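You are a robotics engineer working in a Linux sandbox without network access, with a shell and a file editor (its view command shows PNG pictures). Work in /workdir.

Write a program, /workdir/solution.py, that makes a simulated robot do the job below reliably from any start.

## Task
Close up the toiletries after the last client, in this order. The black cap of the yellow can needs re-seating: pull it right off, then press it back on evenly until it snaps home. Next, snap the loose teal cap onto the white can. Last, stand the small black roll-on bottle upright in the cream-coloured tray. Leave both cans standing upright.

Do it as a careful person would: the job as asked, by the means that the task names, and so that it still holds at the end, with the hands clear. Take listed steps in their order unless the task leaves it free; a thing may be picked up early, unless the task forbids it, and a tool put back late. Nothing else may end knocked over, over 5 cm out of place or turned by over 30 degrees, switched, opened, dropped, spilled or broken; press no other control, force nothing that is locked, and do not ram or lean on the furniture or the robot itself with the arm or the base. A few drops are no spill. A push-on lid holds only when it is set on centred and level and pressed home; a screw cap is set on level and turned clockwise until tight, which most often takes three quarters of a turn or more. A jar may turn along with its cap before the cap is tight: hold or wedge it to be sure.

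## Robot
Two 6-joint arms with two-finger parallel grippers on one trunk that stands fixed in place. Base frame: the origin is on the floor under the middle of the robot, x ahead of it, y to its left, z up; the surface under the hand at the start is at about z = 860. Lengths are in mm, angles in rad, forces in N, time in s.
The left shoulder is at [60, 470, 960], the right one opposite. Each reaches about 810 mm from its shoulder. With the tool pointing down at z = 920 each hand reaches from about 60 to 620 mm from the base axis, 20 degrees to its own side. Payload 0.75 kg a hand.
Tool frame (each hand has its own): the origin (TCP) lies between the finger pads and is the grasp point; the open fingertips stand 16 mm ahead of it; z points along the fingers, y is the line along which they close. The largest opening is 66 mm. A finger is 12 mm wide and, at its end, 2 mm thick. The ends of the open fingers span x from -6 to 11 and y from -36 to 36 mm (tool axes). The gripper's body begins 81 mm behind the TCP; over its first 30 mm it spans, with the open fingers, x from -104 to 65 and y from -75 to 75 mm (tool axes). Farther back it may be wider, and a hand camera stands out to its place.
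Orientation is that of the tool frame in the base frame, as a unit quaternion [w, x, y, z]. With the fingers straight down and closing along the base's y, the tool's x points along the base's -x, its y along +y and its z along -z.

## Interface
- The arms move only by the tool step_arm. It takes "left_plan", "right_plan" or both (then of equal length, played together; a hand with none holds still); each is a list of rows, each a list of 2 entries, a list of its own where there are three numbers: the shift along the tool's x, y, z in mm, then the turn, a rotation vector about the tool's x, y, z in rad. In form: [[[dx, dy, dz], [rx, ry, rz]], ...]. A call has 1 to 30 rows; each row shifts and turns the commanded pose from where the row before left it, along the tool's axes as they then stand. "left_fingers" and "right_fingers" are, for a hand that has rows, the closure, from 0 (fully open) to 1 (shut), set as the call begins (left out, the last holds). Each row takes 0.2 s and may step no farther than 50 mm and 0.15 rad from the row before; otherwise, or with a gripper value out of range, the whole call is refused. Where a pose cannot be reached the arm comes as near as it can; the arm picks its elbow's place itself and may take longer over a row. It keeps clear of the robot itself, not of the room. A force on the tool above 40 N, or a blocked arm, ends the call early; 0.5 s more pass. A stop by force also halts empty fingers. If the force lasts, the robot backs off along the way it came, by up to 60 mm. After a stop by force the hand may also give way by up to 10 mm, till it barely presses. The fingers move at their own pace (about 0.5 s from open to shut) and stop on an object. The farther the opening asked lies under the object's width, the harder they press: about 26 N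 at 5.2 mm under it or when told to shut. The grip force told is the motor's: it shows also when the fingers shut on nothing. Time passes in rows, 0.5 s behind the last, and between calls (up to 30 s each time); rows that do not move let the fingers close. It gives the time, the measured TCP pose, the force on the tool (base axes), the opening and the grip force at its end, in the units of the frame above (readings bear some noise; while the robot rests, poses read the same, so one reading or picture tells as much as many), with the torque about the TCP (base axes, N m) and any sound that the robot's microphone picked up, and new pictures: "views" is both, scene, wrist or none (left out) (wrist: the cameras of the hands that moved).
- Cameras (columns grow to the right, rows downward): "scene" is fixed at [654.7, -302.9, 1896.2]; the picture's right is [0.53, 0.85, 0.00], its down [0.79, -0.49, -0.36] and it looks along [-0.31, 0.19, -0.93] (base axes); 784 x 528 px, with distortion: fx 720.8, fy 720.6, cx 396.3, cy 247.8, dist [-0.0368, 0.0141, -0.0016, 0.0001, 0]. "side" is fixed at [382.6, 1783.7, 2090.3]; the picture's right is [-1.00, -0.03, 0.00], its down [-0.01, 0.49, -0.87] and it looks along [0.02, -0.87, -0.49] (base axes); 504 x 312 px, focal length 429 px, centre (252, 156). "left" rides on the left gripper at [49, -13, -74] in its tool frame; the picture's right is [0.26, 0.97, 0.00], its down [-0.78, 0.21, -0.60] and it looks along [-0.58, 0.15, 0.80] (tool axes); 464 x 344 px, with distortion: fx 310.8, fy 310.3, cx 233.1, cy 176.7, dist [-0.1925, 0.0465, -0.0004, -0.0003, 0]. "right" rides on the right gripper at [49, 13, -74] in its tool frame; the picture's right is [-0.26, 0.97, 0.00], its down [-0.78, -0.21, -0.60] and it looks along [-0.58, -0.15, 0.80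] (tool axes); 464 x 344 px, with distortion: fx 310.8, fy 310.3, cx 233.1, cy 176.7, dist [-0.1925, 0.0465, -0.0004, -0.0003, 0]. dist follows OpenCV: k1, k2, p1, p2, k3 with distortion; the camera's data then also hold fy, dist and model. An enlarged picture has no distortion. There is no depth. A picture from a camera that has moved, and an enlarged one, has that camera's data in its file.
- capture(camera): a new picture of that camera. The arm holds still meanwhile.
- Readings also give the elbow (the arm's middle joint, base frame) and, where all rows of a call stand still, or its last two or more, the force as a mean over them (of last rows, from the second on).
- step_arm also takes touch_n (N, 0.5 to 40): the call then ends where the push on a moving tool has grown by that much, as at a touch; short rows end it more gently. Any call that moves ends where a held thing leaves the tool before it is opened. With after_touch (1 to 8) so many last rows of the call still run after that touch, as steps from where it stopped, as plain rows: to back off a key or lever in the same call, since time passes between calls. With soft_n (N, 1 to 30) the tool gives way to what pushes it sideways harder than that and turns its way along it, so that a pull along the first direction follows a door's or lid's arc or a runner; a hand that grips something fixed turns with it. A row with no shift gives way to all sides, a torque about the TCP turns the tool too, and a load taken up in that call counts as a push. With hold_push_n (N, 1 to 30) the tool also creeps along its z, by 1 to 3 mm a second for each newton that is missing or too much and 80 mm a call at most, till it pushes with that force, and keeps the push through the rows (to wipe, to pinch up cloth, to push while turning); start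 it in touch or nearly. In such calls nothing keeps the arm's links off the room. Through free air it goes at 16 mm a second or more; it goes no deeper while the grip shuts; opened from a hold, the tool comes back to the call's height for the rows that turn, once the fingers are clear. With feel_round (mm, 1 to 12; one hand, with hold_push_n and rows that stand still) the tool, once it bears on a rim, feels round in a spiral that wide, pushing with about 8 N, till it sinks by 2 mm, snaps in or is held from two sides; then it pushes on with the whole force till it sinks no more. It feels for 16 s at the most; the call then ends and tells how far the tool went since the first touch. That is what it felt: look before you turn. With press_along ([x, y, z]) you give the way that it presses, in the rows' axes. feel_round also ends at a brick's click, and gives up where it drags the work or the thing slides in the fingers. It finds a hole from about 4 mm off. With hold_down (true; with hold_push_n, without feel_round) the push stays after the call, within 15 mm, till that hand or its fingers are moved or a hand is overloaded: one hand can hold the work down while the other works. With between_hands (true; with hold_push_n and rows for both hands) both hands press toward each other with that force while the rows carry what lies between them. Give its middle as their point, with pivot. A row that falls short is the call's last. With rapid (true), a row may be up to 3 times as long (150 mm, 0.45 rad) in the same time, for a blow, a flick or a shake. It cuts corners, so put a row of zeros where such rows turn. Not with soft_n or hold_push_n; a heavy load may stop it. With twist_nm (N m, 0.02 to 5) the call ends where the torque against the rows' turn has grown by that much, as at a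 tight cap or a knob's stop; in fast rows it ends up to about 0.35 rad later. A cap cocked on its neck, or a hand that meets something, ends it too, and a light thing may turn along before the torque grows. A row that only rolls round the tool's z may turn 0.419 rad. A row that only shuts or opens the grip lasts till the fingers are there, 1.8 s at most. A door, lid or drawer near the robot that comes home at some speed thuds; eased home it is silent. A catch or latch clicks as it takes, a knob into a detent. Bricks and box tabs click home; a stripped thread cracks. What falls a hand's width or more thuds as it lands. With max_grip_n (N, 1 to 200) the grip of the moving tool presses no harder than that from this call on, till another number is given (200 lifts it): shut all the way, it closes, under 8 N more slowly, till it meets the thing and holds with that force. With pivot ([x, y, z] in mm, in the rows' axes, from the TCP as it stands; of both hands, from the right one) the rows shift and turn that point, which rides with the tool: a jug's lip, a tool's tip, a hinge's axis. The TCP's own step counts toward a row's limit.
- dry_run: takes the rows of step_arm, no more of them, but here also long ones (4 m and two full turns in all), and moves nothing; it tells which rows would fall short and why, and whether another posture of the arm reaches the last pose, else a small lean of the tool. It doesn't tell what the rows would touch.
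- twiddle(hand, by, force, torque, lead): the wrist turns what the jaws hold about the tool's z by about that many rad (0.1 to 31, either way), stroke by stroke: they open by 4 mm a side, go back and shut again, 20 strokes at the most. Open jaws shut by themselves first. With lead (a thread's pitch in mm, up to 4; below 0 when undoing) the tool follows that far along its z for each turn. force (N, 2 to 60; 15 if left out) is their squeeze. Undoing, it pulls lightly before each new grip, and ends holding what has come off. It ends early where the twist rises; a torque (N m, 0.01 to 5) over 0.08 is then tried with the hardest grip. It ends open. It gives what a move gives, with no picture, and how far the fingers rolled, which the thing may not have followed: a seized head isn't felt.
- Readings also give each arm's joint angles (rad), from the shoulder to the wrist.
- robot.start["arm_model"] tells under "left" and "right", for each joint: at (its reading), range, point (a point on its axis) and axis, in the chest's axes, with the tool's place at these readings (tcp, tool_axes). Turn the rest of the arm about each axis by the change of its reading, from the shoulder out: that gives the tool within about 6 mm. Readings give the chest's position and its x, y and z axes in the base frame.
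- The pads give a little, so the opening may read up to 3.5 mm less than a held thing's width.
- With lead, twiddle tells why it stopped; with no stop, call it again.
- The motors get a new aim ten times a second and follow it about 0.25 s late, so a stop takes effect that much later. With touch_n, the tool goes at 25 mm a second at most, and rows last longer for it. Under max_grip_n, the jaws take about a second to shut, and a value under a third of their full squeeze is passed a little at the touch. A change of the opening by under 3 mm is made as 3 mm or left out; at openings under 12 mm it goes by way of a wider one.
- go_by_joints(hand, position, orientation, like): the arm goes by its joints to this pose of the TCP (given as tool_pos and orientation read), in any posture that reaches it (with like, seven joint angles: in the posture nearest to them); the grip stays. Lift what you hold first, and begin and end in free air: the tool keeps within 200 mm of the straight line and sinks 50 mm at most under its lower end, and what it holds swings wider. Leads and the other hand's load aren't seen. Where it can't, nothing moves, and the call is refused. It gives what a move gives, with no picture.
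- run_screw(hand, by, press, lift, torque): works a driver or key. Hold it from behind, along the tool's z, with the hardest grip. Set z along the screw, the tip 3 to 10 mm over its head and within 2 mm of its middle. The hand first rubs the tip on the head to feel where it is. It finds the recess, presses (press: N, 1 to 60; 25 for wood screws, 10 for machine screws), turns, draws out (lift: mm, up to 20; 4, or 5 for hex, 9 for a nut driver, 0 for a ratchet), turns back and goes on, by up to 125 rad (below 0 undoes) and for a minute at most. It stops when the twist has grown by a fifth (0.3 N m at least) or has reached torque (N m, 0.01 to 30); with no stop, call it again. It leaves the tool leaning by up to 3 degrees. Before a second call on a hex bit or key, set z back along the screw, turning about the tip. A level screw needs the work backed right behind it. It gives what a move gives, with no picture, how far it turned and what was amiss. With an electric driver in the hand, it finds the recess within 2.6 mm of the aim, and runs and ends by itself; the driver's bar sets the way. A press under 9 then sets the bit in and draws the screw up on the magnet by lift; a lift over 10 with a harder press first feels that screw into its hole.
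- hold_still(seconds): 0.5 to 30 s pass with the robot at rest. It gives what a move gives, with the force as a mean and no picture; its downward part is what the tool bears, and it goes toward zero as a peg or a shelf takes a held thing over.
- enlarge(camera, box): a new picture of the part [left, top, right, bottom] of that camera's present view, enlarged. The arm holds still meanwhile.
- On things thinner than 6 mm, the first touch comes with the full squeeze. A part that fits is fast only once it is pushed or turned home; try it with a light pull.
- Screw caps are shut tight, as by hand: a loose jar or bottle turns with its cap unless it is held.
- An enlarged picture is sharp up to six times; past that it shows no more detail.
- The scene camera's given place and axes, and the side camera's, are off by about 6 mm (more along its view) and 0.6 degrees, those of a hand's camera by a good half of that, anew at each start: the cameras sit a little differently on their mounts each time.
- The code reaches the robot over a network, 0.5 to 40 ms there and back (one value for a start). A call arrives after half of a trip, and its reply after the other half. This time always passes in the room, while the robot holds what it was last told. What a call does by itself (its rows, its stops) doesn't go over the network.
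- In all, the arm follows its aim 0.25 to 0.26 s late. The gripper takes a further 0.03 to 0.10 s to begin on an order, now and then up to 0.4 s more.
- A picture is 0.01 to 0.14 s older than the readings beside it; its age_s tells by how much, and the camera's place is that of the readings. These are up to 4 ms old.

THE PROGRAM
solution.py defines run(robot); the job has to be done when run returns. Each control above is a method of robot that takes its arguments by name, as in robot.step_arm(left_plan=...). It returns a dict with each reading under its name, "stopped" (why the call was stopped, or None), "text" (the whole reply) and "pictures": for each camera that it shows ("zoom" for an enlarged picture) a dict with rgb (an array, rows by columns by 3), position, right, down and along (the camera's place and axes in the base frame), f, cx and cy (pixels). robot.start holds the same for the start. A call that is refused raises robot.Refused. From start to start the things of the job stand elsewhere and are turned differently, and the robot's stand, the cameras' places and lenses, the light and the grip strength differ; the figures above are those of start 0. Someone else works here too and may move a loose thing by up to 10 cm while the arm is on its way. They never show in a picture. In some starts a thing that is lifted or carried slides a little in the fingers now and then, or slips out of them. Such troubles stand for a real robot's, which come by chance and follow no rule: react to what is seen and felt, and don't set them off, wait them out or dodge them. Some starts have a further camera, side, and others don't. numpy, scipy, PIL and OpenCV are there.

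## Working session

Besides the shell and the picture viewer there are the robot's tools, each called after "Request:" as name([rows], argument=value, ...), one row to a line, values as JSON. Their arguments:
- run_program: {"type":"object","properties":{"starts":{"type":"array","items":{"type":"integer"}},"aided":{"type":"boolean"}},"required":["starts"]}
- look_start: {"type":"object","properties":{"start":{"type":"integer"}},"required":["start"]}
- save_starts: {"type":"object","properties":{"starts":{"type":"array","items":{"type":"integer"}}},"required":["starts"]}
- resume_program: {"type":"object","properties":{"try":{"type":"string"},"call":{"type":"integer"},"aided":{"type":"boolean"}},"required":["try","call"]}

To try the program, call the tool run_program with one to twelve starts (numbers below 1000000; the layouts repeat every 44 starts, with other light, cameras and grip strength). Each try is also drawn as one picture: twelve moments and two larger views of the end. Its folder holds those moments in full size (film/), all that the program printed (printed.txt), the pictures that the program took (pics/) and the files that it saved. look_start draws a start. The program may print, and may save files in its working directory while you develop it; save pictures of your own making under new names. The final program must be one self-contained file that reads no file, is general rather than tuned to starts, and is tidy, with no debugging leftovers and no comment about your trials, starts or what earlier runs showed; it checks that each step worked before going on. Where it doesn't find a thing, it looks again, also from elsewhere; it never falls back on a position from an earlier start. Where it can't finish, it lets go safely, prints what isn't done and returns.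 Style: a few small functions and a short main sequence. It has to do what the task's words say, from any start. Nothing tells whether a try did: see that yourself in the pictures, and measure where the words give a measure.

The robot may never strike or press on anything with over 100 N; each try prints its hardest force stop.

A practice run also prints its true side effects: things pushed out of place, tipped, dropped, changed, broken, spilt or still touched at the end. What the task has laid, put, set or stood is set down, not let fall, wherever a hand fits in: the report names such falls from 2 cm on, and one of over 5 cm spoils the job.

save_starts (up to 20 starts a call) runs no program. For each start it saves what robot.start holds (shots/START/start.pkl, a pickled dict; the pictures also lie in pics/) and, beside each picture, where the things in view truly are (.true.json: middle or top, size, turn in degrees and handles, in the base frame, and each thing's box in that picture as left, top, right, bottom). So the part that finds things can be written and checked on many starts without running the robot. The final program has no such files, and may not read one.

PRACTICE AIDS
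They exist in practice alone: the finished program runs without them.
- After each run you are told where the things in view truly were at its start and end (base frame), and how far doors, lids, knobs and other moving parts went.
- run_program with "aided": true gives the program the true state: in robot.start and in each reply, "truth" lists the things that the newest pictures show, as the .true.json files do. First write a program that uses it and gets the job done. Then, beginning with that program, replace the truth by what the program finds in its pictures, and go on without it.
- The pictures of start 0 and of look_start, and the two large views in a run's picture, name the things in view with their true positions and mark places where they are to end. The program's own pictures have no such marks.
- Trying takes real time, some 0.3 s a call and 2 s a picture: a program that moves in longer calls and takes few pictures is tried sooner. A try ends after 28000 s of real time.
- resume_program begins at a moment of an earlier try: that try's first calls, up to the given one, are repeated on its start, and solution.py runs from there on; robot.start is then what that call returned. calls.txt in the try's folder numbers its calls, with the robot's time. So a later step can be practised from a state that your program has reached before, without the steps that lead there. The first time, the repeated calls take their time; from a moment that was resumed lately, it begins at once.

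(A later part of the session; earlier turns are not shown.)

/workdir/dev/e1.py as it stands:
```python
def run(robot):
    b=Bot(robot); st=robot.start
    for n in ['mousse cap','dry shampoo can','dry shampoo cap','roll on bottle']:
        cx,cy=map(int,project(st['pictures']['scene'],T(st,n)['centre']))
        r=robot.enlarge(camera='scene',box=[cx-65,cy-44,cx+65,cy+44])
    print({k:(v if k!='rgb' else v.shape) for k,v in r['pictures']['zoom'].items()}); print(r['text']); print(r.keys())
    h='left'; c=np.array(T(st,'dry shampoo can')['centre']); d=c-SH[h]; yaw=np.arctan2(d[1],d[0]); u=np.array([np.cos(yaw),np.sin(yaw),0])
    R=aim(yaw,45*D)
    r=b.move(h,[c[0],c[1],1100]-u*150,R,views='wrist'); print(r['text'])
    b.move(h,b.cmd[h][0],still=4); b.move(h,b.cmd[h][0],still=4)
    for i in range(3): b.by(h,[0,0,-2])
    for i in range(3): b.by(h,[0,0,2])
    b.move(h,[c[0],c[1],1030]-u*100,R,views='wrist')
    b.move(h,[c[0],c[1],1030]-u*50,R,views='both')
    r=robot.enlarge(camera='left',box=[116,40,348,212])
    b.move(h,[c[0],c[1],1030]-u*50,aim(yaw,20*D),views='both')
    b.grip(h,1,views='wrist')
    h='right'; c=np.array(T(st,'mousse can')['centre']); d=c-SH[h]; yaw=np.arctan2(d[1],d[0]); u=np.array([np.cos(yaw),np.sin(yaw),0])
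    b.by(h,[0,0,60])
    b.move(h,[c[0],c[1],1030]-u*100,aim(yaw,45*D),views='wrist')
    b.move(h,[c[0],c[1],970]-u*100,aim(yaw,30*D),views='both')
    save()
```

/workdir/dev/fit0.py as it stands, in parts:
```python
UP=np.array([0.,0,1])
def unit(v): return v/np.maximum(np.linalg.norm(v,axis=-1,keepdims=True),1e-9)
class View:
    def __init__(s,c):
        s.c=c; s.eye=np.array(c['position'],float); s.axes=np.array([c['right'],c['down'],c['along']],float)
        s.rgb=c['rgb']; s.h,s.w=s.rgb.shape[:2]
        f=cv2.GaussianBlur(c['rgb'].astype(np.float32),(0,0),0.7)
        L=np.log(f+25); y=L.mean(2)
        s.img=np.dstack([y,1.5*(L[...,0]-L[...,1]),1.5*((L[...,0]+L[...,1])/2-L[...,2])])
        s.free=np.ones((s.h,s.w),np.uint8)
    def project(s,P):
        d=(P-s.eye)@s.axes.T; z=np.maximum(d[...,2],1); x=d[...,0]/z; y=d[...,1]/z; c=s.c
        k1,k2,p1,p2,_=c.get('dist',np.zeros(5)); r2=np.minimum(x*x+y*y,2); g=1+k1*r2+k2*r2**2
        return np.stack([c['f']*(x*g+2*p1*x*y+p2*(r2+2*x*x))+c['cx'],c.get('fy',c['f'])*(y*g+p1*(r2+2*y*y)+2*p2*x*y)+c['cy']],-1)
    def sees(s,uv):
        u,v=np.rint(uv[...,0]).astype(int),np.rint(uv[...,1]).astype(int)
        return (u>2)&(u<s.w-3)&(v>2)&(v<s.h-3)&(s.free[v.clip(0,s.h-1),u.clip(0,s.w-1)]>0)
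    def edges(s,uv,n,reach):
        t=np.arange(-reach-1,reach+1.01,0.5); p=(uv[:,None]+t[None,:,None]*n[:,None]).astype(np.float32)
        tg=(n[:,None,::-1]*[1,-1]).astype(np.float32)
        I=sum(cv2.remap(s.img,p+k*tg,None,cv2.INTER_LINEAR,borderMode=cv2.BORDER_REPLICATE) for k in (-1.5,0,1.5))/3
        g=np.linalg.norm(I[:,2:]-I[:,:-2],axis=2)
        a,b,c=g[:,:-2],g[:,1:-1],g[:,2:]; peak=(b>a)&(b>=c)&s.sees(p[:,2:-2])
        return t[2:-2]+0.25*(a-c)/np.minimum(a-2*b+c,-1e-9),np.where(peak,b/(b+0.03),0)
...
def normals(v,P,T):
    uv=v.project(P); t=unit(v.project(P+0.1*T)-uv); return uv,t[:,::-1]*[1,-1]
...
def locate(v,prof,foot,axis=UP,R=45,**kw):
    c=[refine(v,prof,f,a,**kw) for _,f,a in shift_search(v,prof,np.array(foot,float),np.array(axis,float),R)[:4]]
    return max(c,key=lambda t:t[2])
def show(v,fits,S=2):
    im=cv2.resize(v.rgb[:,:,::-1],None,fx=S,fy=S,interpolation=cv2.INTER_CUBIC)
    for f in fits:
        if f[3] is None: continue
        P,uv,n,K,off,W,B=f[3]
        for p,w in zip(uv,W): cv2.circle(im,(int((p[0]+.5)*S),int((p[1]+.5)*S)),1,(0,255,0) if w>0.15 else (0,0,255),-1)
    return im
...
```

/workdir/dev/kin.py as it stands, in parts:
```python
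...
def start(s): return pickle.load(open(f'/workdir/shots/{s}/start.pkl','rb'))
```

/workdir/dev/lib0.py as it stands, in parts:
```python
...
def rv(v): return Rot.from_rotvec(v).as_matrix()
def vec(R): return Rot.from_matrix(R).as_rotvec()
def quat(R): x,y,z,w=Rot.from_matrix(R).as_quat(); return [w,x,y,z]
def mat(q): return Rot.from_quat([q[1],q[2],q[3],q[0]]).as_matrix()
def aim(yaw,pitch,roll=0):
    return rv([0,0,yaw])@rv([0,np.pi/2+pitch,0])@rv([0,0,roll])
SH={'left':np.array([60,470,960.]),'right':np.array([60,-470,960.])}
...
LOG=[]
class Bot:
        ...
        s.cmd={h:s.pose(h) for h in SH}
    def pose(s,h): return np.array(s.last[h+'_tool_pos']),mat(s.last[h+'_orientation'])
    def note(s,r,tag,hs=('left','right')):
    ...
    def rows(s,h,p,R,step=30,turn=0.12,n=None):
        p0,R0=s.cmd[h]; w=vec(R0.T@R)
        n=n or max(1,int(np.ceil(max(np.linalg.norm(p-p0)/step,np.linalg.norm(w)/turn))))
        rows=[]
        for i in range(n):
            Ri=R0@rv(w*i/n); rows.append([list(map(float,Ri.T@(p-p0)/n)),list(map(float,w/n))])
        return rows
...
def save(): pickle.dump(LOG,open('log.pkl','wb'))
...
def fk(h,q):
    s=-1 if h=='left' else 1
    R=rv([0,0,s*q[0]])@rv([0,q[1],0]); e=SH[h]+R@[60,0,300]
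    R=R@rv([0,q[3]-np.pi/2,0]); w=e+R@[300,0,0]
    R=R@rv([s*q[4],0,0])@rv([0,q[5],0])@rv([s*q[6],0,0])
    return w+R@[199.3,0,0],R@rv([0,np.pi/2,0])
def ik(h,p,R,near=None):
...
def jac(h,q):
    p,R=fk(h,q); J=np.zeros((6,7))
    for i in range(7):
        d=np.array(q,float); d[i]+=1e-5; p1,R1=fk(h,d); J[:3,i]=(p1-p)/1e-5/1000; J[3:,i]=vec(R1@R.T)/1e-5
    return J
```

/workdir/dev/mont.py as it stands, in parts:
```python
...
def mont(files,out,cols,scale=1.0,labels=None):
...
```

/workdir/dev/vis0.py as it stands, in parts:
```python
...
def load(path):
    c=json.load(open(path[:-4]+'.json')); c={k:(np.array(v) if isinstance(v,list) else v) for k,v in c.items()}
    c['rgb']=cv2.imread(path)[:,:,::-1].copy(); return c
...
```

View /tmp/m1.png

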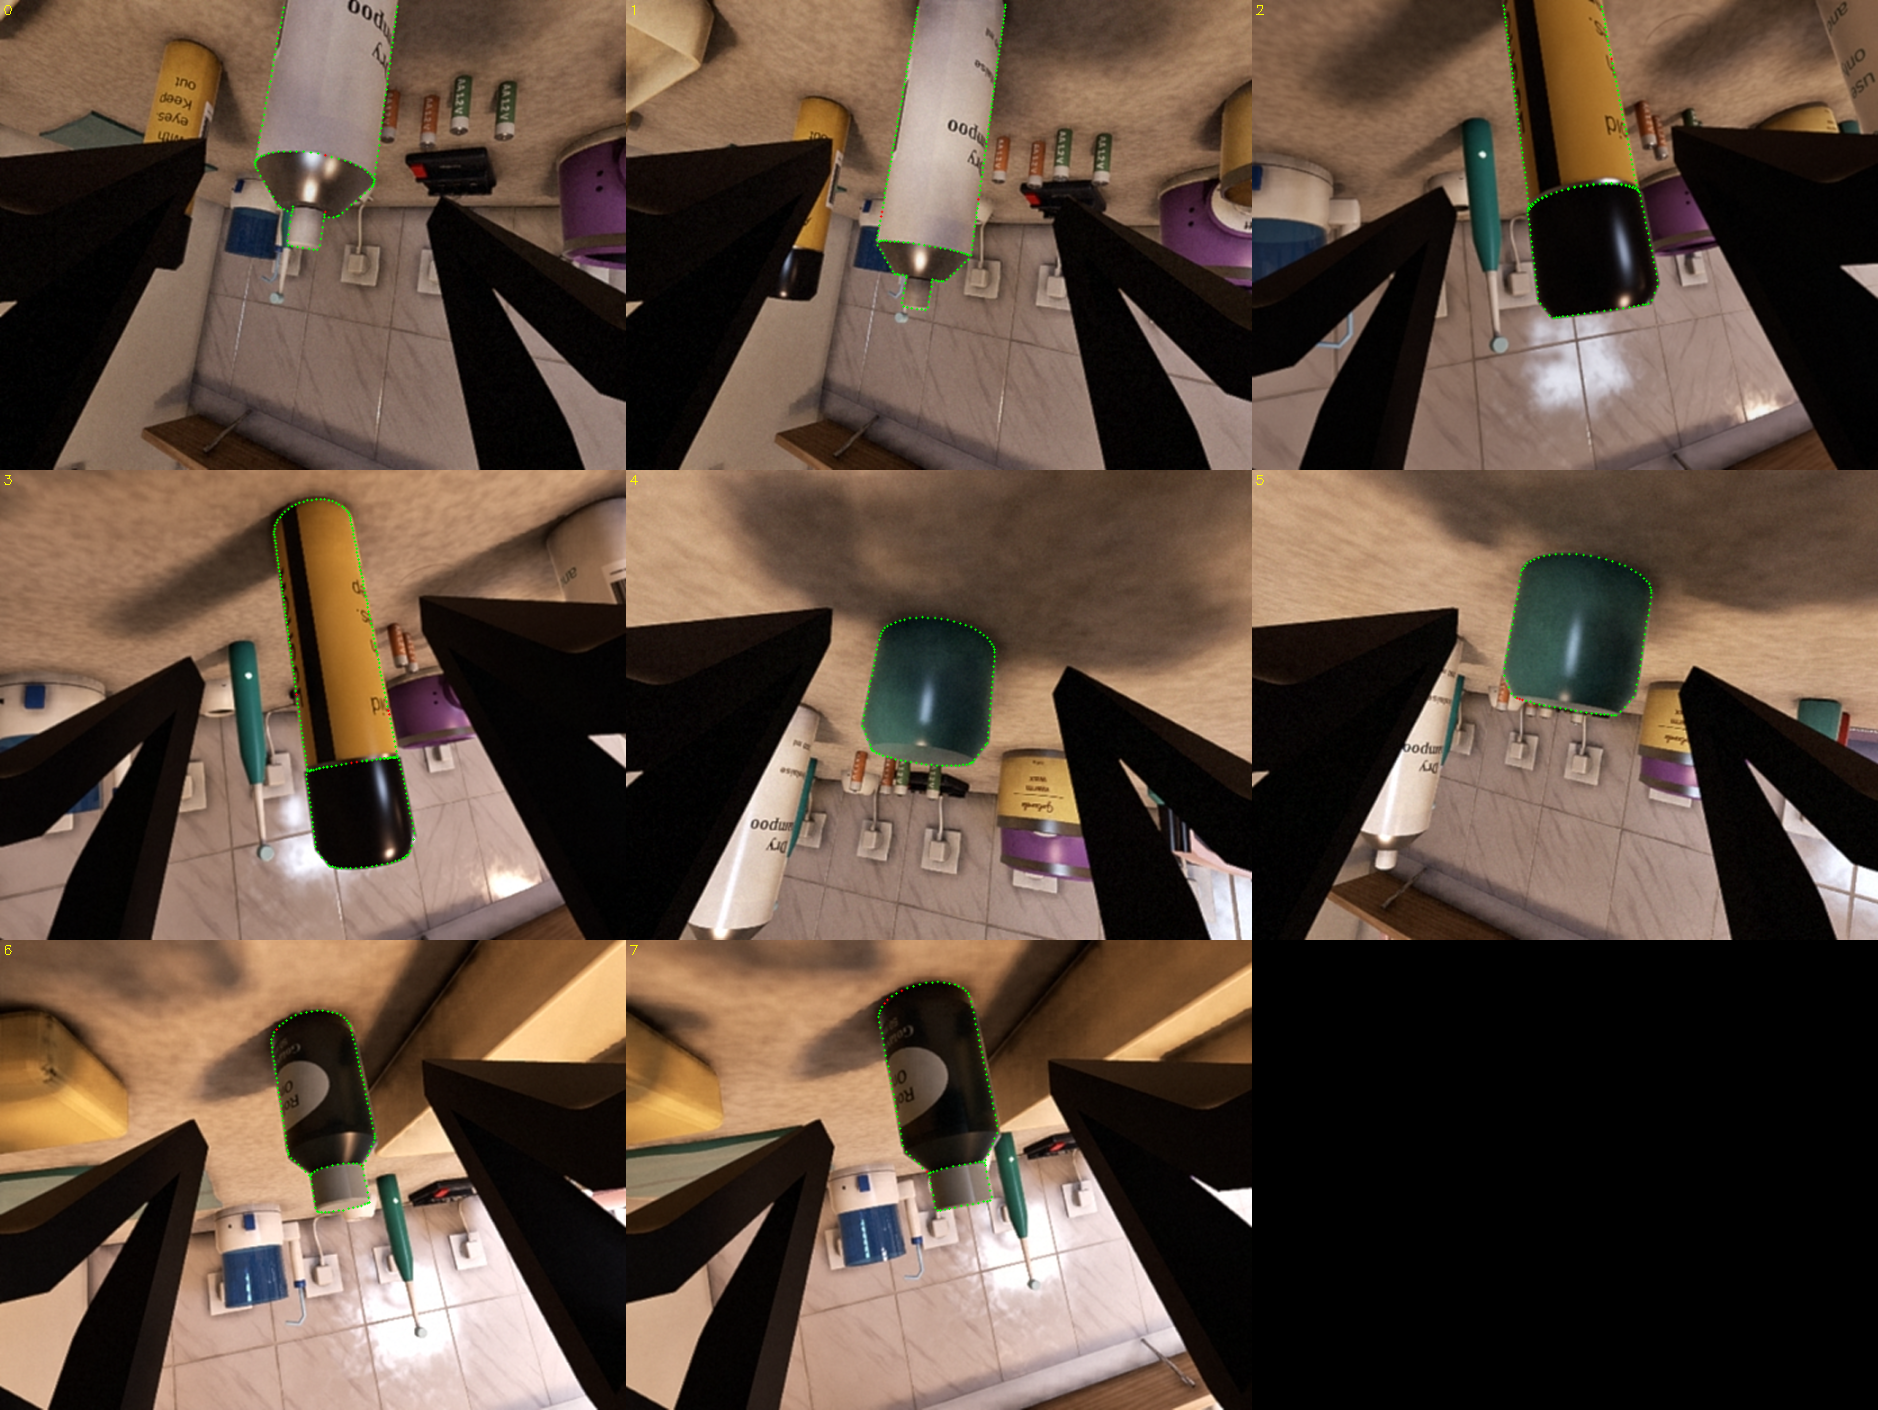

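```bash
cd /workdir/dev; cat > t3.py <<'E'
from lib0 import *; from mont import mont; from kin import start
from scipy.optimize import least_squares
exec(open('fit0.py').read())
V=[];M={'left':[],'right':[]}
for s in range(60):
    st=start(s)
    for h in M:
        c=st['pictures'][h]; R=mat(st[h+'_orientation']); M[h].append(np.r_[R.T@(c['position']-st[h+'_tool_pos']),R.T@c['right'],R.T@c['down'],R.T@c['along']]); V.append((h,c))
np.set_printoptions(precision=3)
for h in M: print(np.mean(M[h],0),np.std(M[h],0))
VV=[]
for h,c in V:
    m=np.mean(M[h],0); VV.append(View(dict(c,position=m[:3],right=m[3:6],down=m[6:9],along=m[9:])))
def pts(x):
    A=[x[0],33+x[1],x[2]];B=[x[3],33,x[4]];C=[x[5],33,-45];A2=[x[6],33+x[7],16];E=[x[8],33+x[9],-15]
    P=[];T=[]
    for sg in (1,-1):
        for a,b,n in ((A,B,6),(B,C,30),(A2,E,20)):
            a=np.array(a)*[1,sg,1];b=np.array(b)*[1,sg,1]; t=(np.arange(n)+.7)/(n+.4)
            P.append(a+t[:,None]*(b-a));T.append(np.tile(unit(b-a),(n,1)))
    return np.vstack(P),np.vstack(T)
v=VV[0]
def lin(v,x): return v.project(pts(x)[0])
seg=lambda a,b:(np.array(a,float),np.array(b,float))
tg=[seg((336,141),(325,165)),seg((325,165),(353,343)),seg((336,141),(463,220)),seg((131,97),(132,122)),seg((132,122),(34,343)),seg((131,97),(0,118))]
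idx=np.repeat(np.arange(6),[6,30,20]*2)
x0=np.array([5,0,16,-5,16,-25,5,2,15,10.])
def r0(x):
    uv=lin(v,x); return np.r_[[np.cross(unit(tg[k][1]-tg[k][0]),p-tg[k][0])*(0<p[0]<464 and 0<p[1]<344) for p,k in zip(uv,idx)],(x-x0)*.3]
import warnings; warnings.simplefilter('ignore')
x=least_squares(r0,x0).x; print(x)
def fit(v,x,t,reaches):
    P,T=pts(x)
    for reach in reaches:
        uv,n=normals(v,P+t,T); ok=v.sees(uv); off,st=v.edges(uv,n,reach+2)
        J=np.stack([((v.project(P+t+e*.01)-uv)*n).sum(1)*100 for e in np.eye(3)],1); d=np.zeros(3)
        for sig in (reach/1.5,reach/2.2,reach/3):
            w=st**6*np.exp(-.5*((off-(J@d)[:,None])/sig)**2)*ok[:,None]; k=w.argmax(1); i=np.arange(len(k)); W=w[i,k]
            d=np.linalg.solve(J.T@(W[:,None]*J)+np.eye(3)/9,J.T@(W*off[i,k])-t/9)
        t=t+d
    return t,uv,n,off[i,k]-J@d,W,J
ts=[np.zeros(3) for v in VV]
for it in range(6):
    H=np.eye(10)*.5; g=np.zeros(10); sc=[]
    for i,v in enumerate(VV):
        t,uv,n,res,W,J=fit(v,x,ts[i],(14,10,6,4,3) if it<3 else (4,3)); ts[i]=t; sc.append(W.sum())
        Js=np.stack([((v.project(pts(x+e*.01)[0]+t)-v.project(pts(x)[0]+t))*n).sum(1)*100 for e in np.eye(10)],1)
        A=J.T@(W[:,None]*J)+np.eye(3)/2; Cc=J.T@(W[:,None]*Js)
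        H+=Js.T@(W[:,None]*Js)-Cc.T@np.linalg.solve(A,Cc); g+=Js.T@(W*res)-Cc.T@np.linalg.solve(A,J.T@(W*res)-t/2)
    x=x+np.linalg.solve(H,g); print(x,np.mean(ts[::2],0),np.mean(ts[1::2],0),np.std(ts,0),np.percentile(sc,[0,10,50]))
print(np.abs(ts).max(0)); print(ts[0],ts[1],ts[12],ts[13],ts[64],ts[65])
ims=[]
for i in list(np.argsort(sc)[:2])+[0,1]:
    t,uv,n,res,W,J=fit(VV[i],x,ts[i],(3,)); ims.append(show(VV[i],[(0,0,0,(0,uv,0,0,0,W,0))],1.5))
mont(ims,'/tmp/m1.png',2,0.8)
E
python3 t3.py
```

```text
[ 48.498 -12.897 -74.19    0.256   0.967  -0.     -0.776   0.205  -0.597  -0.577   0.153   0.802] [0.757 0.795 0.152 0.001 0.    0.001 0.001 0.001 0.001 0.001 0.001 0.001]
[ 48.611  12.863 -74.004  -0.256   0.967   0.     -0.776  -0.206  -0.597  -0.577  -0.153   0.802] [0.408 0.291 0.256 0.001 0.    0.001 0.001 0.001 0.001 0.001 0.001 0.001]
[  5.397   1.112  15.055  -2.055  13.467 -13.095  10.082  -9.267  16.074   4.56 ]
[  5.735   0.165  14.331  -0.453  13.985 -12.484  10.435  -5.758  16.359   9.022] [ 0.79  -0.795  1.296] [1.743 1.018 0.7  ] [2.561 1.961 3.738] [11.781 27.952 35.266]
[  5.932  -1.301  11.787  -0.362  14.38  -12.808   9.622  -2.404  15.806  11.508] [-0.569 -0.614  0.962] [0.55  0.988 0.254] [2.714 2.065 3.59 ] [21.812 38.024 46.902]
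[  5.666  -1.588  11.442  -0.492  14.657 -13.087   9.226  -1.047  15.447  12.672] [-0.747 -0.394  0.886] [ 0.45   0.832 -0.017] [2.765 2.05  3.569] [26.381 46.285 54.284]
[  5.525  -1.697  11.311  -0.567  14.723 -13.194   9.08   -0.561  15.286  13.181] [-0.675 -0.32   0.652] [ 0.545  0.774 -0.296] [2.795 2.053 3.521] [28.323 49.225 56.013]
[  5.406  -1.75   11.238  -0.604  14.721 -13.234   9.007  -0.307  15.219  13.39 ] [-0.647 -0.285  0.575] [ 0.588  0.754 -0.408] [2.81  2.062 3.51 ] [29.578 50.446 56.831]
[  5.297  -1.781  11.192  -0.624  14.7   -13.248   8.973  -0.189  15.191  13.473] [-0.635 -0.273  0.541] [ 0.602  0.745 -0.451] [2.816 2.065 3.507] [29.809 50.759 57.026]
[ 7.09   5.919 14.003]
[ 0.085  0.377 -0.859] [ 1.384 -1.587 -4.195] [ 2.887  0.747 -4.102] [3.638 0.18  2.569] [ 0.918  1.387 -2.592] [ 2.763 -0.622  0.472]
```

View /tmp/m1.png

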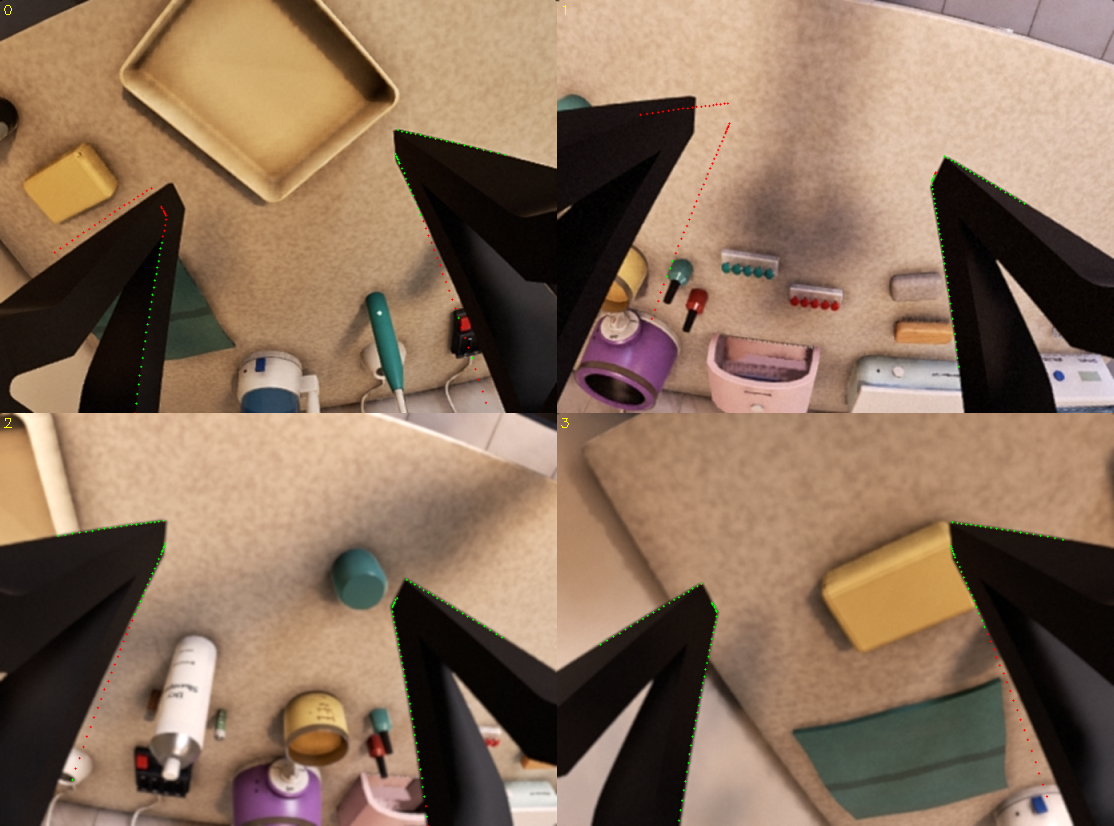

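```bash
cd /workdir/dev; python3 - <<'E'
s=open('t3.py').read()
s=s.replace("A=[x[0],33+x[1],x[2]];B=[x[3],33,x[4]];C=[x[5],33,-45]","A=[x[0],33+x[1],x[2]];B=[x[3],33+x[10],x[4]];C=[x[5],33+x[11],-35]").replace("5,2,15,10.])","5,2,15,10.,0,0])").replace("np.eye(10)","np.eye(12)").replace("np.zeros(10)","np.zeros(12)").replace("(x-x0)*.3]","(x-x0)*.1]").replace("E=[x[8],33+x[9],-15]","E=[x[8],33+x[9],-20]")
s=s.replace("ts=[np.zeros(3) for v in VV]","""def coarse(v,x):
    P,T=pts(x); uv,n=normals(v,P,T); n=n*np.repeat([1,1,-1,-1,-1,1],[6,30,20]*2)[:,None]*(1 if v.eye[1]<0 else 1)
    ok=v.sees(uv); P=P[ok]; n=n[ok]; g=np.mgrid[-9:9.1:1,-9:9.1:1,-10:10.1:2].reshape(3,-1).T
    uv=v.project(P+g[:,None]).astype(np.float32); I=lambda p: cv2.remap(v.img[...,0],p.astype(np.float32),None,cv2.INTER_LINEAR,borderMode=cv2.BORDER_REPLICATE)
    s=np.abs(np.tanh(I(uv+3*n)-I(uv-3*n)).mean(1)); return g[s.argmax()]
ts=[coarse(v,x) for v in VV]""").replace("(14,10,6,4,3) if it<3 else (4,3)","(6,4,3) if it<3 else (3,3)").replace("for it in range(6):","for it in range(10):").replace("; print(x,np.mean(ts[::2],0)","\n    if it==3: ts=[coarse(v,x) for v in VV]\n    if it>7: print(x,np.mean(ts[::2],0)").replace("H=np.eye(12)*.5","H=np.eye(12)*.05").replace("np.eye(3)/2; Cc","np.eye(3)/4; Cc").replace("-t/2)","-t/4)")
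open('t3.py','w').write(s)
E
python3 t3.py | tail -n +3
```

```text
[  4.288   1.47   16.25   -0.538  10.578 -15.188  10.761 -11.289  16.921   7.335  -0.949   1.837]
[15.065 -3.877  4.994  4.862  4.922 -9.696 10.768 -6.237 17.96   9.763 -3.923  0.083] [-0.466 -1.477  0.192] [ 0.464  1.789 -0.188] [2.667 2.52  2.756] [53.821 60.783 67.05 ]
[15.042 -3.873  5.002  4.861  4.922 -9.697 10.766 -6.232 17.96   9.762 -3.923  0.083] [-0.465 -1.477  0.19 ] [ 0.464  1.789 -0.188] [2.667 2.52  2.756] [53.847 60.783 67.08 ]
[7.654 6.836 5.908]
[ 0.137 -0.811 -1.009] [ 1.377 -0.297 -4.141] [ 2.699 -0.429 -3.966] [3.321 1.167 2.437] [ 0.948  0.074 -2.749] [2.385 0.23  1.012]
```

View /tmp/m1.png

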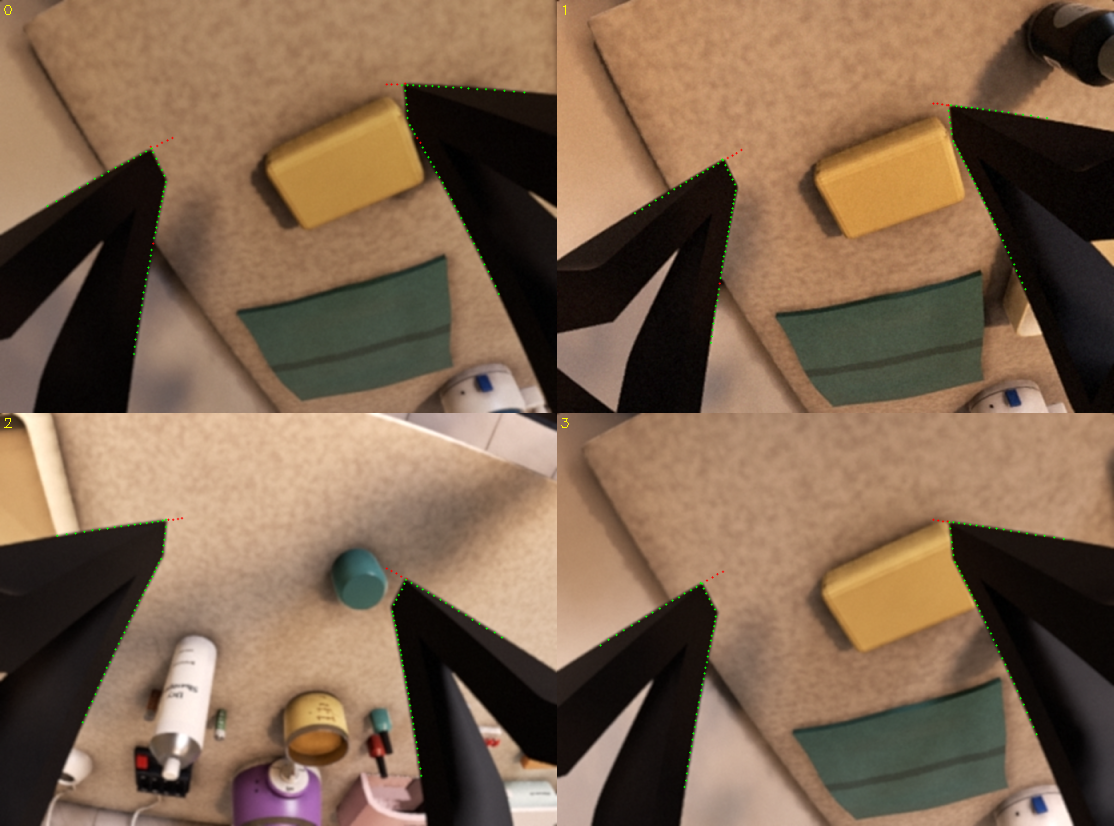

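```bash
cd /workdir/dev; python3 -c "
from lib0 import *
k=[0,1,3,4,5,6]; rows=[]
for d,hs in [('006_start0',['left']),('007_start32',['left','right'])]:
  L=pickle.load(open('../runs/'+d+'/log.pkl','rb'))
  for i,(t,r,c) in enumerate(L):
    h='left' if d[2]=='6' or i<35 else 'right'
    if i>68 and d[2]=='7' or i<2 or 33<i<38 and d[2]=='7': continue
    q=np.array(r[h+'_joint angles']); qc=ik(h,*c[h],q)
    if qc is None: continue
    J=jac(h,q)[:,k]; W=np.r_[r[h+'_force'],r[h+'_ft_torque']]
    rows.append((J,(q-qc)[k],W,d))
for dd in ('006_start0','007_start32'):
  S=[r for r in rows if r[3]==dd]
  E=np.array([r[1] for r in S]); Tq=np.array([r[0].T@r[2] for r in S])
  for j in range(6):
    a=np.polyfit(E[:,j],Tq[:,j],1); print(dd,j,a,'corr',round(np.corrcoef(E[:,j],Tq[:,j])[0,1],2),'sd',Tq[:,j].std().round(2))
  print(np.array([r[2] for r in S]).std(0))
"
```

```text
006_start0 0 [48.28 -0.12] corr 0.23 sd 0.45
006_start0 1 [59.57 -1.02] corr 0.52 sd 1.47
006_start0 2 [369.44  -2.49] corr 0.7 sd 2.82
006_start0 3 [10.34 -0.01] corr 0.35 sd 0.13
006_start0 4 [-17.73  -0.03] corr -0.04 sd 1.69
006_start0 5 [2.77 0.01] corr 0.32 sd 0.05
[7.58 5.03 4.22 0.17 0.25 0.03]
007_start32 0 [41.22 -0.06] corr 0.34 sd 0.46
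007_start32 1 [147.67  -1.93] corr 0.87 sd 3.05
007_start32 2 [253.55  -1.57] corr 0.85 sd 3.05
007_start32 3 [ 0.23 -0.02] corr 0.02 sd 0.11
007_start32 4 [51.34 -0.13] corr 0.31 sd 1.47
007_start32 5 [ 1.47 -0.01] corr 0.24 sd 0.06
[8.07 1.04 5.84 0.07 0.34 0.04]
```

```bash
cd /workdir; cat > dev/lib1.py <<'E'
WHITE=[(25,0),(25,149.6,1),(13.6,164.1),(6.9,164.1),(6.9,180)]
CAP=[(26.3,0),(26.3,40.3),(21.2,49)]
YELLOW=[(25,0),(25,151.3),(26.1,151.3,1),(26.1,191.8),(21.2,200.2)]
ROLL=[(21,0),(21,59.3),(12.4,72,1),(12.4,88)]
FINGER=[((10.2,.3,16.4),(-1.5,.3,16.4),6),((-1.5,.3,16.4),(-18.1,4.9,-29.3),30),((8.3,4.3,14),(13.5,16,-12.2),20)]
def finger_points(w):
    P=[];T=[];S=[]
    for sg in (1,-1):
        for k,(a,b,n) in enumerate(FINGER):
            a=(np.array(a)+[0,w/2,0])*[1,sg,1];b=(np.array(b)+[0,w/2,0])*[1,sg,1]; t=(np.arange(n)+.7)/(n+.4)
            P.append(a+t[:,None]*(b-a));T.append(np.tile(unit(b-a),(n,1))*sg*(1 if k<2 else -1))
    return np.vstack(P),np.vstack(T)
STD=('clock','left_','right_','chest','left joints','right joints')
class Arm:
    def __init__(s,robot,h):
        s.r=robot; s.h=h; s.read(robot.start); s.cmd=(s.p,s.R); s.off=np.array([-3,-2,0,-2,-3,-2,-3])/1000
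        c=robot.start['pictures'][h]; s.eye=s.R.T@(c['position']-s.p); s.axes=np.array([c['right'],c['down'],c['along']])@s.R
        s.calibrate(c)
    def calibrate(s,c):
        v=View(dict(c,position=s.eye,right=s.axes[0],down=s.axes[1],along=s.axes[2])); P,T=finger_points(s.w); uv,n=normals(v,P,T); ok=v.sees(uv); P=P[ok]; n=n[ok]; t=np.zeros(3)
        I=lambda p: cv2.remap(v.img[...,0],p.astype(np.float32),None,cv2.INTER_LINEAR,borderMode=cv2.BORDER_REPLICATE)
        for span,d in ((10,3),(1.5,1)):
            g=t+np.mgrid[-1:1.01:.1,-1:1.01:.1,-1:1.01:.2].reshape(3,-1).T*span; uv=v.project(P+g[:,None]); sc=np.abs(np.tanh(I(uv+d*n)-I(uv-d*n)).mean(1)); t=g[sc.argmax()]
        print(s.h,'mount',t,sc.max()); s.eye=s.eye-t
    def read(s,r):
        h=s.h; s.last=r; s.p=np.array(r[h+'_tool_pos']); s.R=mat(r[h+'_orientation']); s.q=np.array(r[h+'_joint angles']); s.w=r[h+'_gripper_width']; s.F=np.array(r[h+'_force'])
    def note(s,r,tag,goal=None):
        s.read(r); LOG.append((tag,{k:v for k,v in r.items() if k!='pictures'},{s.h:s.cmd})); g=goal or s.cmd
        x=[l for l in r['text'].split('\n') if not l.startswith(STD)]
        if tag: print(f"{len(LOG):3d} {tag:7s} t={r['clock']:.1f} {s.h[0]} p={s.p} e={np.round(s.p-g[0],1)} r={np.round(vec(s.R@g[1].T)/D,1)} q6={s.q[5]:.2f} F={s.F} w={s.w} g={r[s.h+'_gripper_force']}",*x)
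    def band(s,p): return np.array([6,0.075*np.hypot(*(p-SH[s.h])[:2])+1,0,16,6,12,6])/1000
    def jump(s,p,R):
        q=ik(s.h,p,R); r=s.r.go_by_joints(hand=s.h,position=p.tolist(),orientation=[float(x) for x in quat(R)],like=q.tolist()); s.cmd=(p,R); s.note(r,'jump')
    def send(s,poses,tag,goal=None,still=0,**kw):
        rows=[]; p0,R0=s.cmd
        for p,R in poses:
            w=vec(R0.T@R); n=int(max(np.linalg.norm(p-p0)/45,np.linalg.norm(w)/0.14))+1
            rows+=[[((R0@rv(w*i/n)).T@(p-p0)/n).tolist(),(w/n).tolist()] for i in range(n)]; p0,R0=p,R
        rows+=[[[0,0,0],[0,0,0]]]*still
        r=s.r.step_arm(**{s.h+'_plan':rows},**kw); s.cmd=(p0,R0); s.note(r,tag,goal)
        if r['stopped'] or 'short by' in r['text']: s.cmd=(s.p,s.R)
        return r
    def glide(s,p,R,step=15,learn=True,tag='glide',**kw):
        q0=ik(s.h,s.p,s.R,s.q); q1=ik(s.h,p,R,s.q); d=q1-q0; band=s.band(p); now=q0-ik(s.h,*s.cmd,s.q); moves=np.abs(d)>0.0015
        lag=np.where(moves,s.off+band*(d<0),np.clip(now,s.off,s.off+band))
        w=vec(s.R.T@R); n=int(max(np.linalg.norm(p-s.p)/step,np.linalg.norm(w)/0.08))+1
        r=s.send([fk(s.h,ik(s.h,s.p+(p-s.p)*i/n,s.R@rv(w*i/n),s.q)-lag) for i in range(1,n+1)],tag,(p,R),**kw)
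        if learn and not r['stopped']: s.off=np.clip(s.off+0.8*moves*(ik(s.h,s.p,s.R,s.q)-q1),-.03,.03)
        return r
    def settle(s,p,R,tol=1.0,n=4,**kw):
        for i in range(n):
            s.glide(p,R,**kw)
            if np.linalg.norm(s.p-p)<tol and np.linalg.norm(vec(s.R.T@R))<0.012: break
    def grip(s,f,**kw): return s.send([],'grip',still=4,**{s.h+'_fingers':f},**kw)
    def look(s):
        r=s.r.capture(camera=s.h); c=r['pictures'][s.h]; A=s.axes@s.R.T; s.truth=r.get('truth')
        v=View(dict(c,position=s.p+s.R@s.eye,right=A[0],down=A[1],along=A[2]))
        for sg in (1,-1):
            H=np.array([(11,-.7,17),(-2.5,-.7,17),(-26,5.5,-48),(-10,40,-35),(15,22,-22),(9,3,17)])+[0,s.w/2,0]
            E=np.vstack([np.linspace(a,b,10) for a,b in zip(H,np.roll(H,-1,0))])*[1,sg,1]
            cv2.fillPoly(v.free,[v.project(s.p+E@s.R.T).astype(np.int32)],0)
        return v
    def radial(s,c):
        d=np.array(c)-SH[s.h]; return np.arctan2(d[1],d[0])
def level(yaw,pitch,axis):
    z=aim(yaw,pitch)[:,2]; y=unit(np.cross(axis,z)); return np.array([np.cross(y,z),y,z]).T
def flat(yaw): return np.array([np.cos(yaw),np.sin(yaw),0])
NPIC=[0]
def dump(v,fits,tag):
    im=show(v,fits,1.5); cv2.drawContours(im,cv2.findContours(cv2.resize(v.free,None,fx=1.5,fy=1.5),cv2.RETR_LIST,cv2.CHAIN_APPROX_NONE)[0],-1,(255,128,0),1)
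    cv2.imwrite(f'd{NPIC[0]:02d}_{tag}.jpg',im); NPIC[0]+=1
    print('   SEE',tag,*[f"top={np.round(f[0],1)} tilt={np.round(f[1][:2]/D,1)} s={f[2]:.2f} |" for f in fits])
def tr(r,*names):
    print('   TRUE',*[f"{n}: {t['centre']} tilt {t['tilt']} z {t['foot_top_z']} |" for n in names for t in [T(r,n)] if t])
def between(a,b): 
    c=np.cross(a,b); return rv(unit(c)*np.arctan2(np.linalg.norm(c),a@b))
def take(a,prof,foot,hz,pitch,tag,back=55,up=15,yaw=None,deep=0):
    yaw=a.radial(foot) if yaw is None else yaw; u=flat(yaw); axis=UP
    for k,(b,z) in enumerate([(back,up),(back*.55,up/2),(10,0)]):
        R=level(yaw,pitch,axis); a.settle(foot+axis*(hz+z)-u*b,R,n=1 if k<2 else 2)
        v=a.look(); f=locate(v,prof,foot,axis,R=60 if k==0 else 15); foot,axis=f[:2]; dump(v,[f],tag)
    a.settle(foot+axis*hz+u*deep,level(yaw,pitch,axis),n=3,tol=1.5)
    a.grip(1)
    return foot,axis
E
cat > dev/e4.py <<'E'
def run(robot):
    st=robot.start; a=Arm(robot,'left'); pit=38*D
    cap=np.r_[T(st,'dry shampoo cap')['centre'][:2],860]; can=np.r_[T(st,'dry shampoo can')['centre'][:2],860]
    yaw=a.radial(cap); u=flat(yaw)
    a.jump(cap+UP*250-u*80,aim(yaw,pit)); a.jump(cap+UP*70-u*60,aim(yaw,pit))
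    foot,axis=take(a,CAP,cap,25,pit,'teal')
    v=a.look(); f=locate(v,CAP,foot,axis,R=15); dump(v,[f],'held'); tr({'truth':a.truth},'dry shampoo cap')
    a.glide(a.p+UP*50,a.R)
    hf,ha=a.R.T@(f[0]-LOGP(a,2)),None
    R0=mat(LOG[-2][1]['left_orientation']); hf=R0.T@(f[0]-LOG[-2][1]['left_tool_pos']); ha=R0.T@f[1]
    def carry(footto,ax,yaw):
        R=between(aim(yaw,pit)@ha,ax)@aim(yaw,pit); R=rv(ax*(yaw-np.arctan2(R[1,2],R[0,2])))@R; return footto-R@hf,R
    a.jump(*carry(cap+UP*230,UP,yaw)); yaw=a.radial(can); u=flat(yaw)
    a.jump(*carry(can+UP*215-u*20,UP,yaw)); cf,ca=can,UP
    for k,hz in enumerate([200,188,170,160]):
        a.settle(*carry(cf+ca*hz,ca,yaw),n=3 if k else 1)
        v=a.look(); f=locate(v,CAP,a.p+a.R@hf,a.R@ha,R=8); hf,ha=a.R.T@(f[0]-a.p),a.R.T@f[1]
        cv2.fillConvexPoly(v.free,cv2.convexHull(f[3][1].astype(np.int32)),0)
        g=locate(v,WHITE,cf,ca,R=60 if k==0 else 12); cf,ca=g[:2]; dump(v,[f,(g[0]+ca*150,)+g[1:]],'put'); tr({'truth':a.truth},'dry shampoo cap','dry shampoo can')
    a.glide(*carry(cf+ca*152,ca,yaw),learn=False)
    for i in range(8):
        r=a.send([(a.cmd[0]-UP*4,a.cmd[1])],'press',still=2,views='wrist'); tr(r,'dry shampoo cap','dry shampoo can')
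        if r['stopped']: break
    a.glide(a.p+UP*1,a.R,learn=False)
    a.grip(0); a.glide(a.p-u*60+UP*30,a.R,views='both'); tr(a.last,'dry shampoo cap','dry shampoo can')
    save()
def LOGP(a,n): return np.zeros(3)
E
cat > dev/mk.sh <<'E'
#!/bin/bash
cd /workdir/dev; cat lib0.py fit0.py lib1.py $1 > ../solution.py
E
chmod +x dev/mk.sh; dev/mk.sh e4.py
```

```text
(no output)
```

Request:
run_program(starts=[0], aided=true)

```text
start 0: the program ran to its end; ended at 39 s after 41 calls; force stops 0; side effects: none; picture: runs/008_start0/film.png
truly, at the start (base frame, mm): mousse can middle [574.0, -105.0, 950.0], turned 141.0 degrees; dry shampoo can middle [540.0, 73.0, 950.0], turned -65.0 degrees; roll on bottle middle [465.0, -360.0, 904.0], turned 82.0 degrees; sorting tray top [395.0, -156.0, 864.0], turned 103.0 degrees; bath sponge middle [400.0, -450.0, 876.0]; dry shampoo cap middle [390.0, 230.0, 884.0], turned -90.0 degrees; sorting tray middle [395.0, -156.0, 882.0], turned 103.0 degrees; mousse cap middle [574.0, -105.0, 1035.0], turned 141.0 degrees; glass cloth middle [652.0, -482.0, 863.0], its own corners [[534.0, -376.0, 863.0], [544.0, -593.0, 863.0], [763.0, -584.0, 863.0], [754.0, -367.0, 863.0]], 100% lying open; rechargeable battery middle [630.0, 88.0, 885.0], turned -90.0 degrees
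truly, at the end (base frame, mm): mousse can middle [574.0, -105.0, 950.0], turned 141.0 degrees; dry shampoo can middle [539.0, 73.0, 950.0], turned -66.0 degrees; roll on bottle middle [465.0, -360.0, 904.0], turned 82.0 degrees; sorting tray top [395.0, -156.0, 864.0], turned 103.0 degrees; dry shampoo cap middle [539.0, 73.0, 1037.0], turned -93.0 degrees; bath sponge middle [400.0, -450.0, 876.0]; rechargeable battery middle [630.0, 88.0, 885.0], turned -90.0 degrees; mousse cap middle [574.0, -105.0, 1035.0], turned 141.0 degrees; rechargeable battery middle [650.0, 120.0, 885.0], turned -90.0 degrees; rechargeable battery middle [630.0, 24.0, 885.0], turned -90.0 degrees; rechargeable battery middle [650.0, 56.0, 885.0], turned -90.0 degrees; wax tin middle [620.0, 250.0, 895.0], turned -90.0 degrees; wax warmer dial middle [723.0, 240.0, 903.0], turned to 0.0 degrees (shut 0.0, open 240.0); nail polish bottle middle [610.0, 350.0, 896.0], turned -70.0 degrees; sorting tray middle [395.0, -156.0, 882.0], turned 103.0 degrees; electric toothbrush middle [700.0, -130.0, 971.0], turned -90.0 degrees
truly, parts that move: wax warmer dial turns from 0 (shut) to 240 (open) degrees: 0 at the start, 0 to 0 on the way, 0 at the end; battery charger switch turns from 0 (shut) to 20 (open) degrees: 0 at the start, 0 to 0 on the way, 0 at the end; charger contact spring slides from 0 (shut) to 5 (open) mm: -0 at the start, -0 to -0 on the way, -0 at the end
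.0, 74.0, 1038.0] tilt 2 z [1013.0, 1064.0] | dry shampoo can: [540.0, 73.0, 950.0] tilt 0 z [860.0, 1040.0] |
 24 press   t=28.9 l p=[ 537.1   71.1 1040.8] e=[  2.9  -0.4 -24.2] r=[1.6 1.8 0.2] q6=0.43 F=[ 15.3 -12.8   2.7] w=55.2 g=26.0
   TRUE dry shampoo cap: [537.0, 74.0, 1037.0] tilt 2 z [1011.0, 1063.0] | dry shampoo can: [540.0, 73.0, 950.0] tilt 0 z [860.0, 1040.0] |
 25 press   t=30.1 l p=[ 537.5   70.9 1040.9] e=[  3.3  -0.6 -20.1] r=[1.4 1.6 0.1] q6=0.43 F=[ 14.3 -11.6   4.1] w=55.2 g=25.7
   TRUE dry shampoo cap: [538.0, 74.0, 1037.0] tilt 2 z [1011.0, 1063.0] | dry shampoo can: [539.0, 73.0, 950.0] tilt 0 z [860.0, 1040.0] |
 26 press   t=31.2 l p=[ 537.6   70.8 1040.9] e=[  3.4  -0.7 -16.1] r=[1.1 1.2 0.2] q6=0.41 F=[ 15.5 -13.    6.6] w=55.2 g=25.5
   TRUE dry shampoo cap: [538.0, 73.0, 1037.0] tilt 3 z [1011.0, 1064.0] | dry shampoo can: [539.0, 73.0, 950.0] tilt 0 z [860.0, 1040.0] |
 27 press   t=32.3 l p=[ 537.7   70.6 1040.9] e=[  3.5  -0.9 -12.1] r=[0.8 0.9 0.2] q6=0.40 F=[ 15.4 -13.1   7.2] w=55.2 g=25.8
   TRUE dry shampoo cap: [538.0, 73.0, 1037.0] tilt 3 z [1011.0, 1064.0] | dry shampoo can: [539.0, 73.0, 950.0] tilt 0 z [860.0, 1040.0] |
 28 press   t=33.5 l p=[ 537.6   70.5 1040.1] e=[ 3.4 -1.  -8.9] r=[0.6 0.5 0.2] q6=0.38 F=[ 14.7 -11.4   9.3] w=55.2 g=25.8
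   TRUE dry shampoo cap: [538.0, 73.0, 1037.0] tilt 1 z [1012.0, 1062.0] | dry shampoo can: [539.0, 73.0, 950.0] tilt 0 z [860.0, 1040.0] |
 29 press   t=34.6 l p=[ 537.7   70.4 1040. ] e=[ 3.5 -1.1 -5. ] r=[0.2 0.2 0.1] q6=0.37 F=[ 14.3 -12.2  10.5] w=55.2 g=25.6
   TRUE dry shampoo cap: [538.0, 73.0, 1037.0] tilt 1 z [1012.0, 1061.0] | dry shampoo can: [539.0, 73.0, 950.0] tilt 0 z [860.0, 1040.0] |
 30 press   t=35.7 l p=[ 537.4   70.7 1039.8] e=[ 3.2 -0.8 -1.2] r=[-0.1 -0.2  0.2] q6=0.35 F=[ 15.  -11.9  12.9] w=55.2 g=26.1
   TRUE dry shampoo cap: [538.0, 73.0, 1036.0] tilt 1 z [1011.0, 1062.0] | dry shampoo can: [539.0, 73.0, 950.0] tilt 0 z [860.0, 1040.0] |
 31 glide   t=36.5 l p=[ 537.2   70.7 1040.4] e=[-0.2  0.  -0.4] r=[ 0.2 -0.   0.1] q6=0.36 F=[-9.6 10.4 -5.2] w=55.2 g=25.9
 32 grip    t=37.8 l p=[ 536.3   69.2 1040.4] e=[ -2.1   1.  -15.7] r=[ 1.1  1.4 -0.2] q6=0.36 F=[-0.7  1.  -0.1] w=66.0 g=0.1
 33 glide   t=39.3 l p=[ 489.8  107.1 1070.9] e=[-0.3 -0.3  0.5] r=[-0.1  0.1  0. ] q6=0.36 F=[ 16.1 -12.    1.6] w=66.0 g=0.1
   TRUE dry shampoo cap: [539.0, 73.0, 1037.0] tilt 0 z [1012.0, 1061.0] | dry shampoo can: [539.0, 73.0, 950.0] tilt 0 z [860.0, 1040.0] |
```

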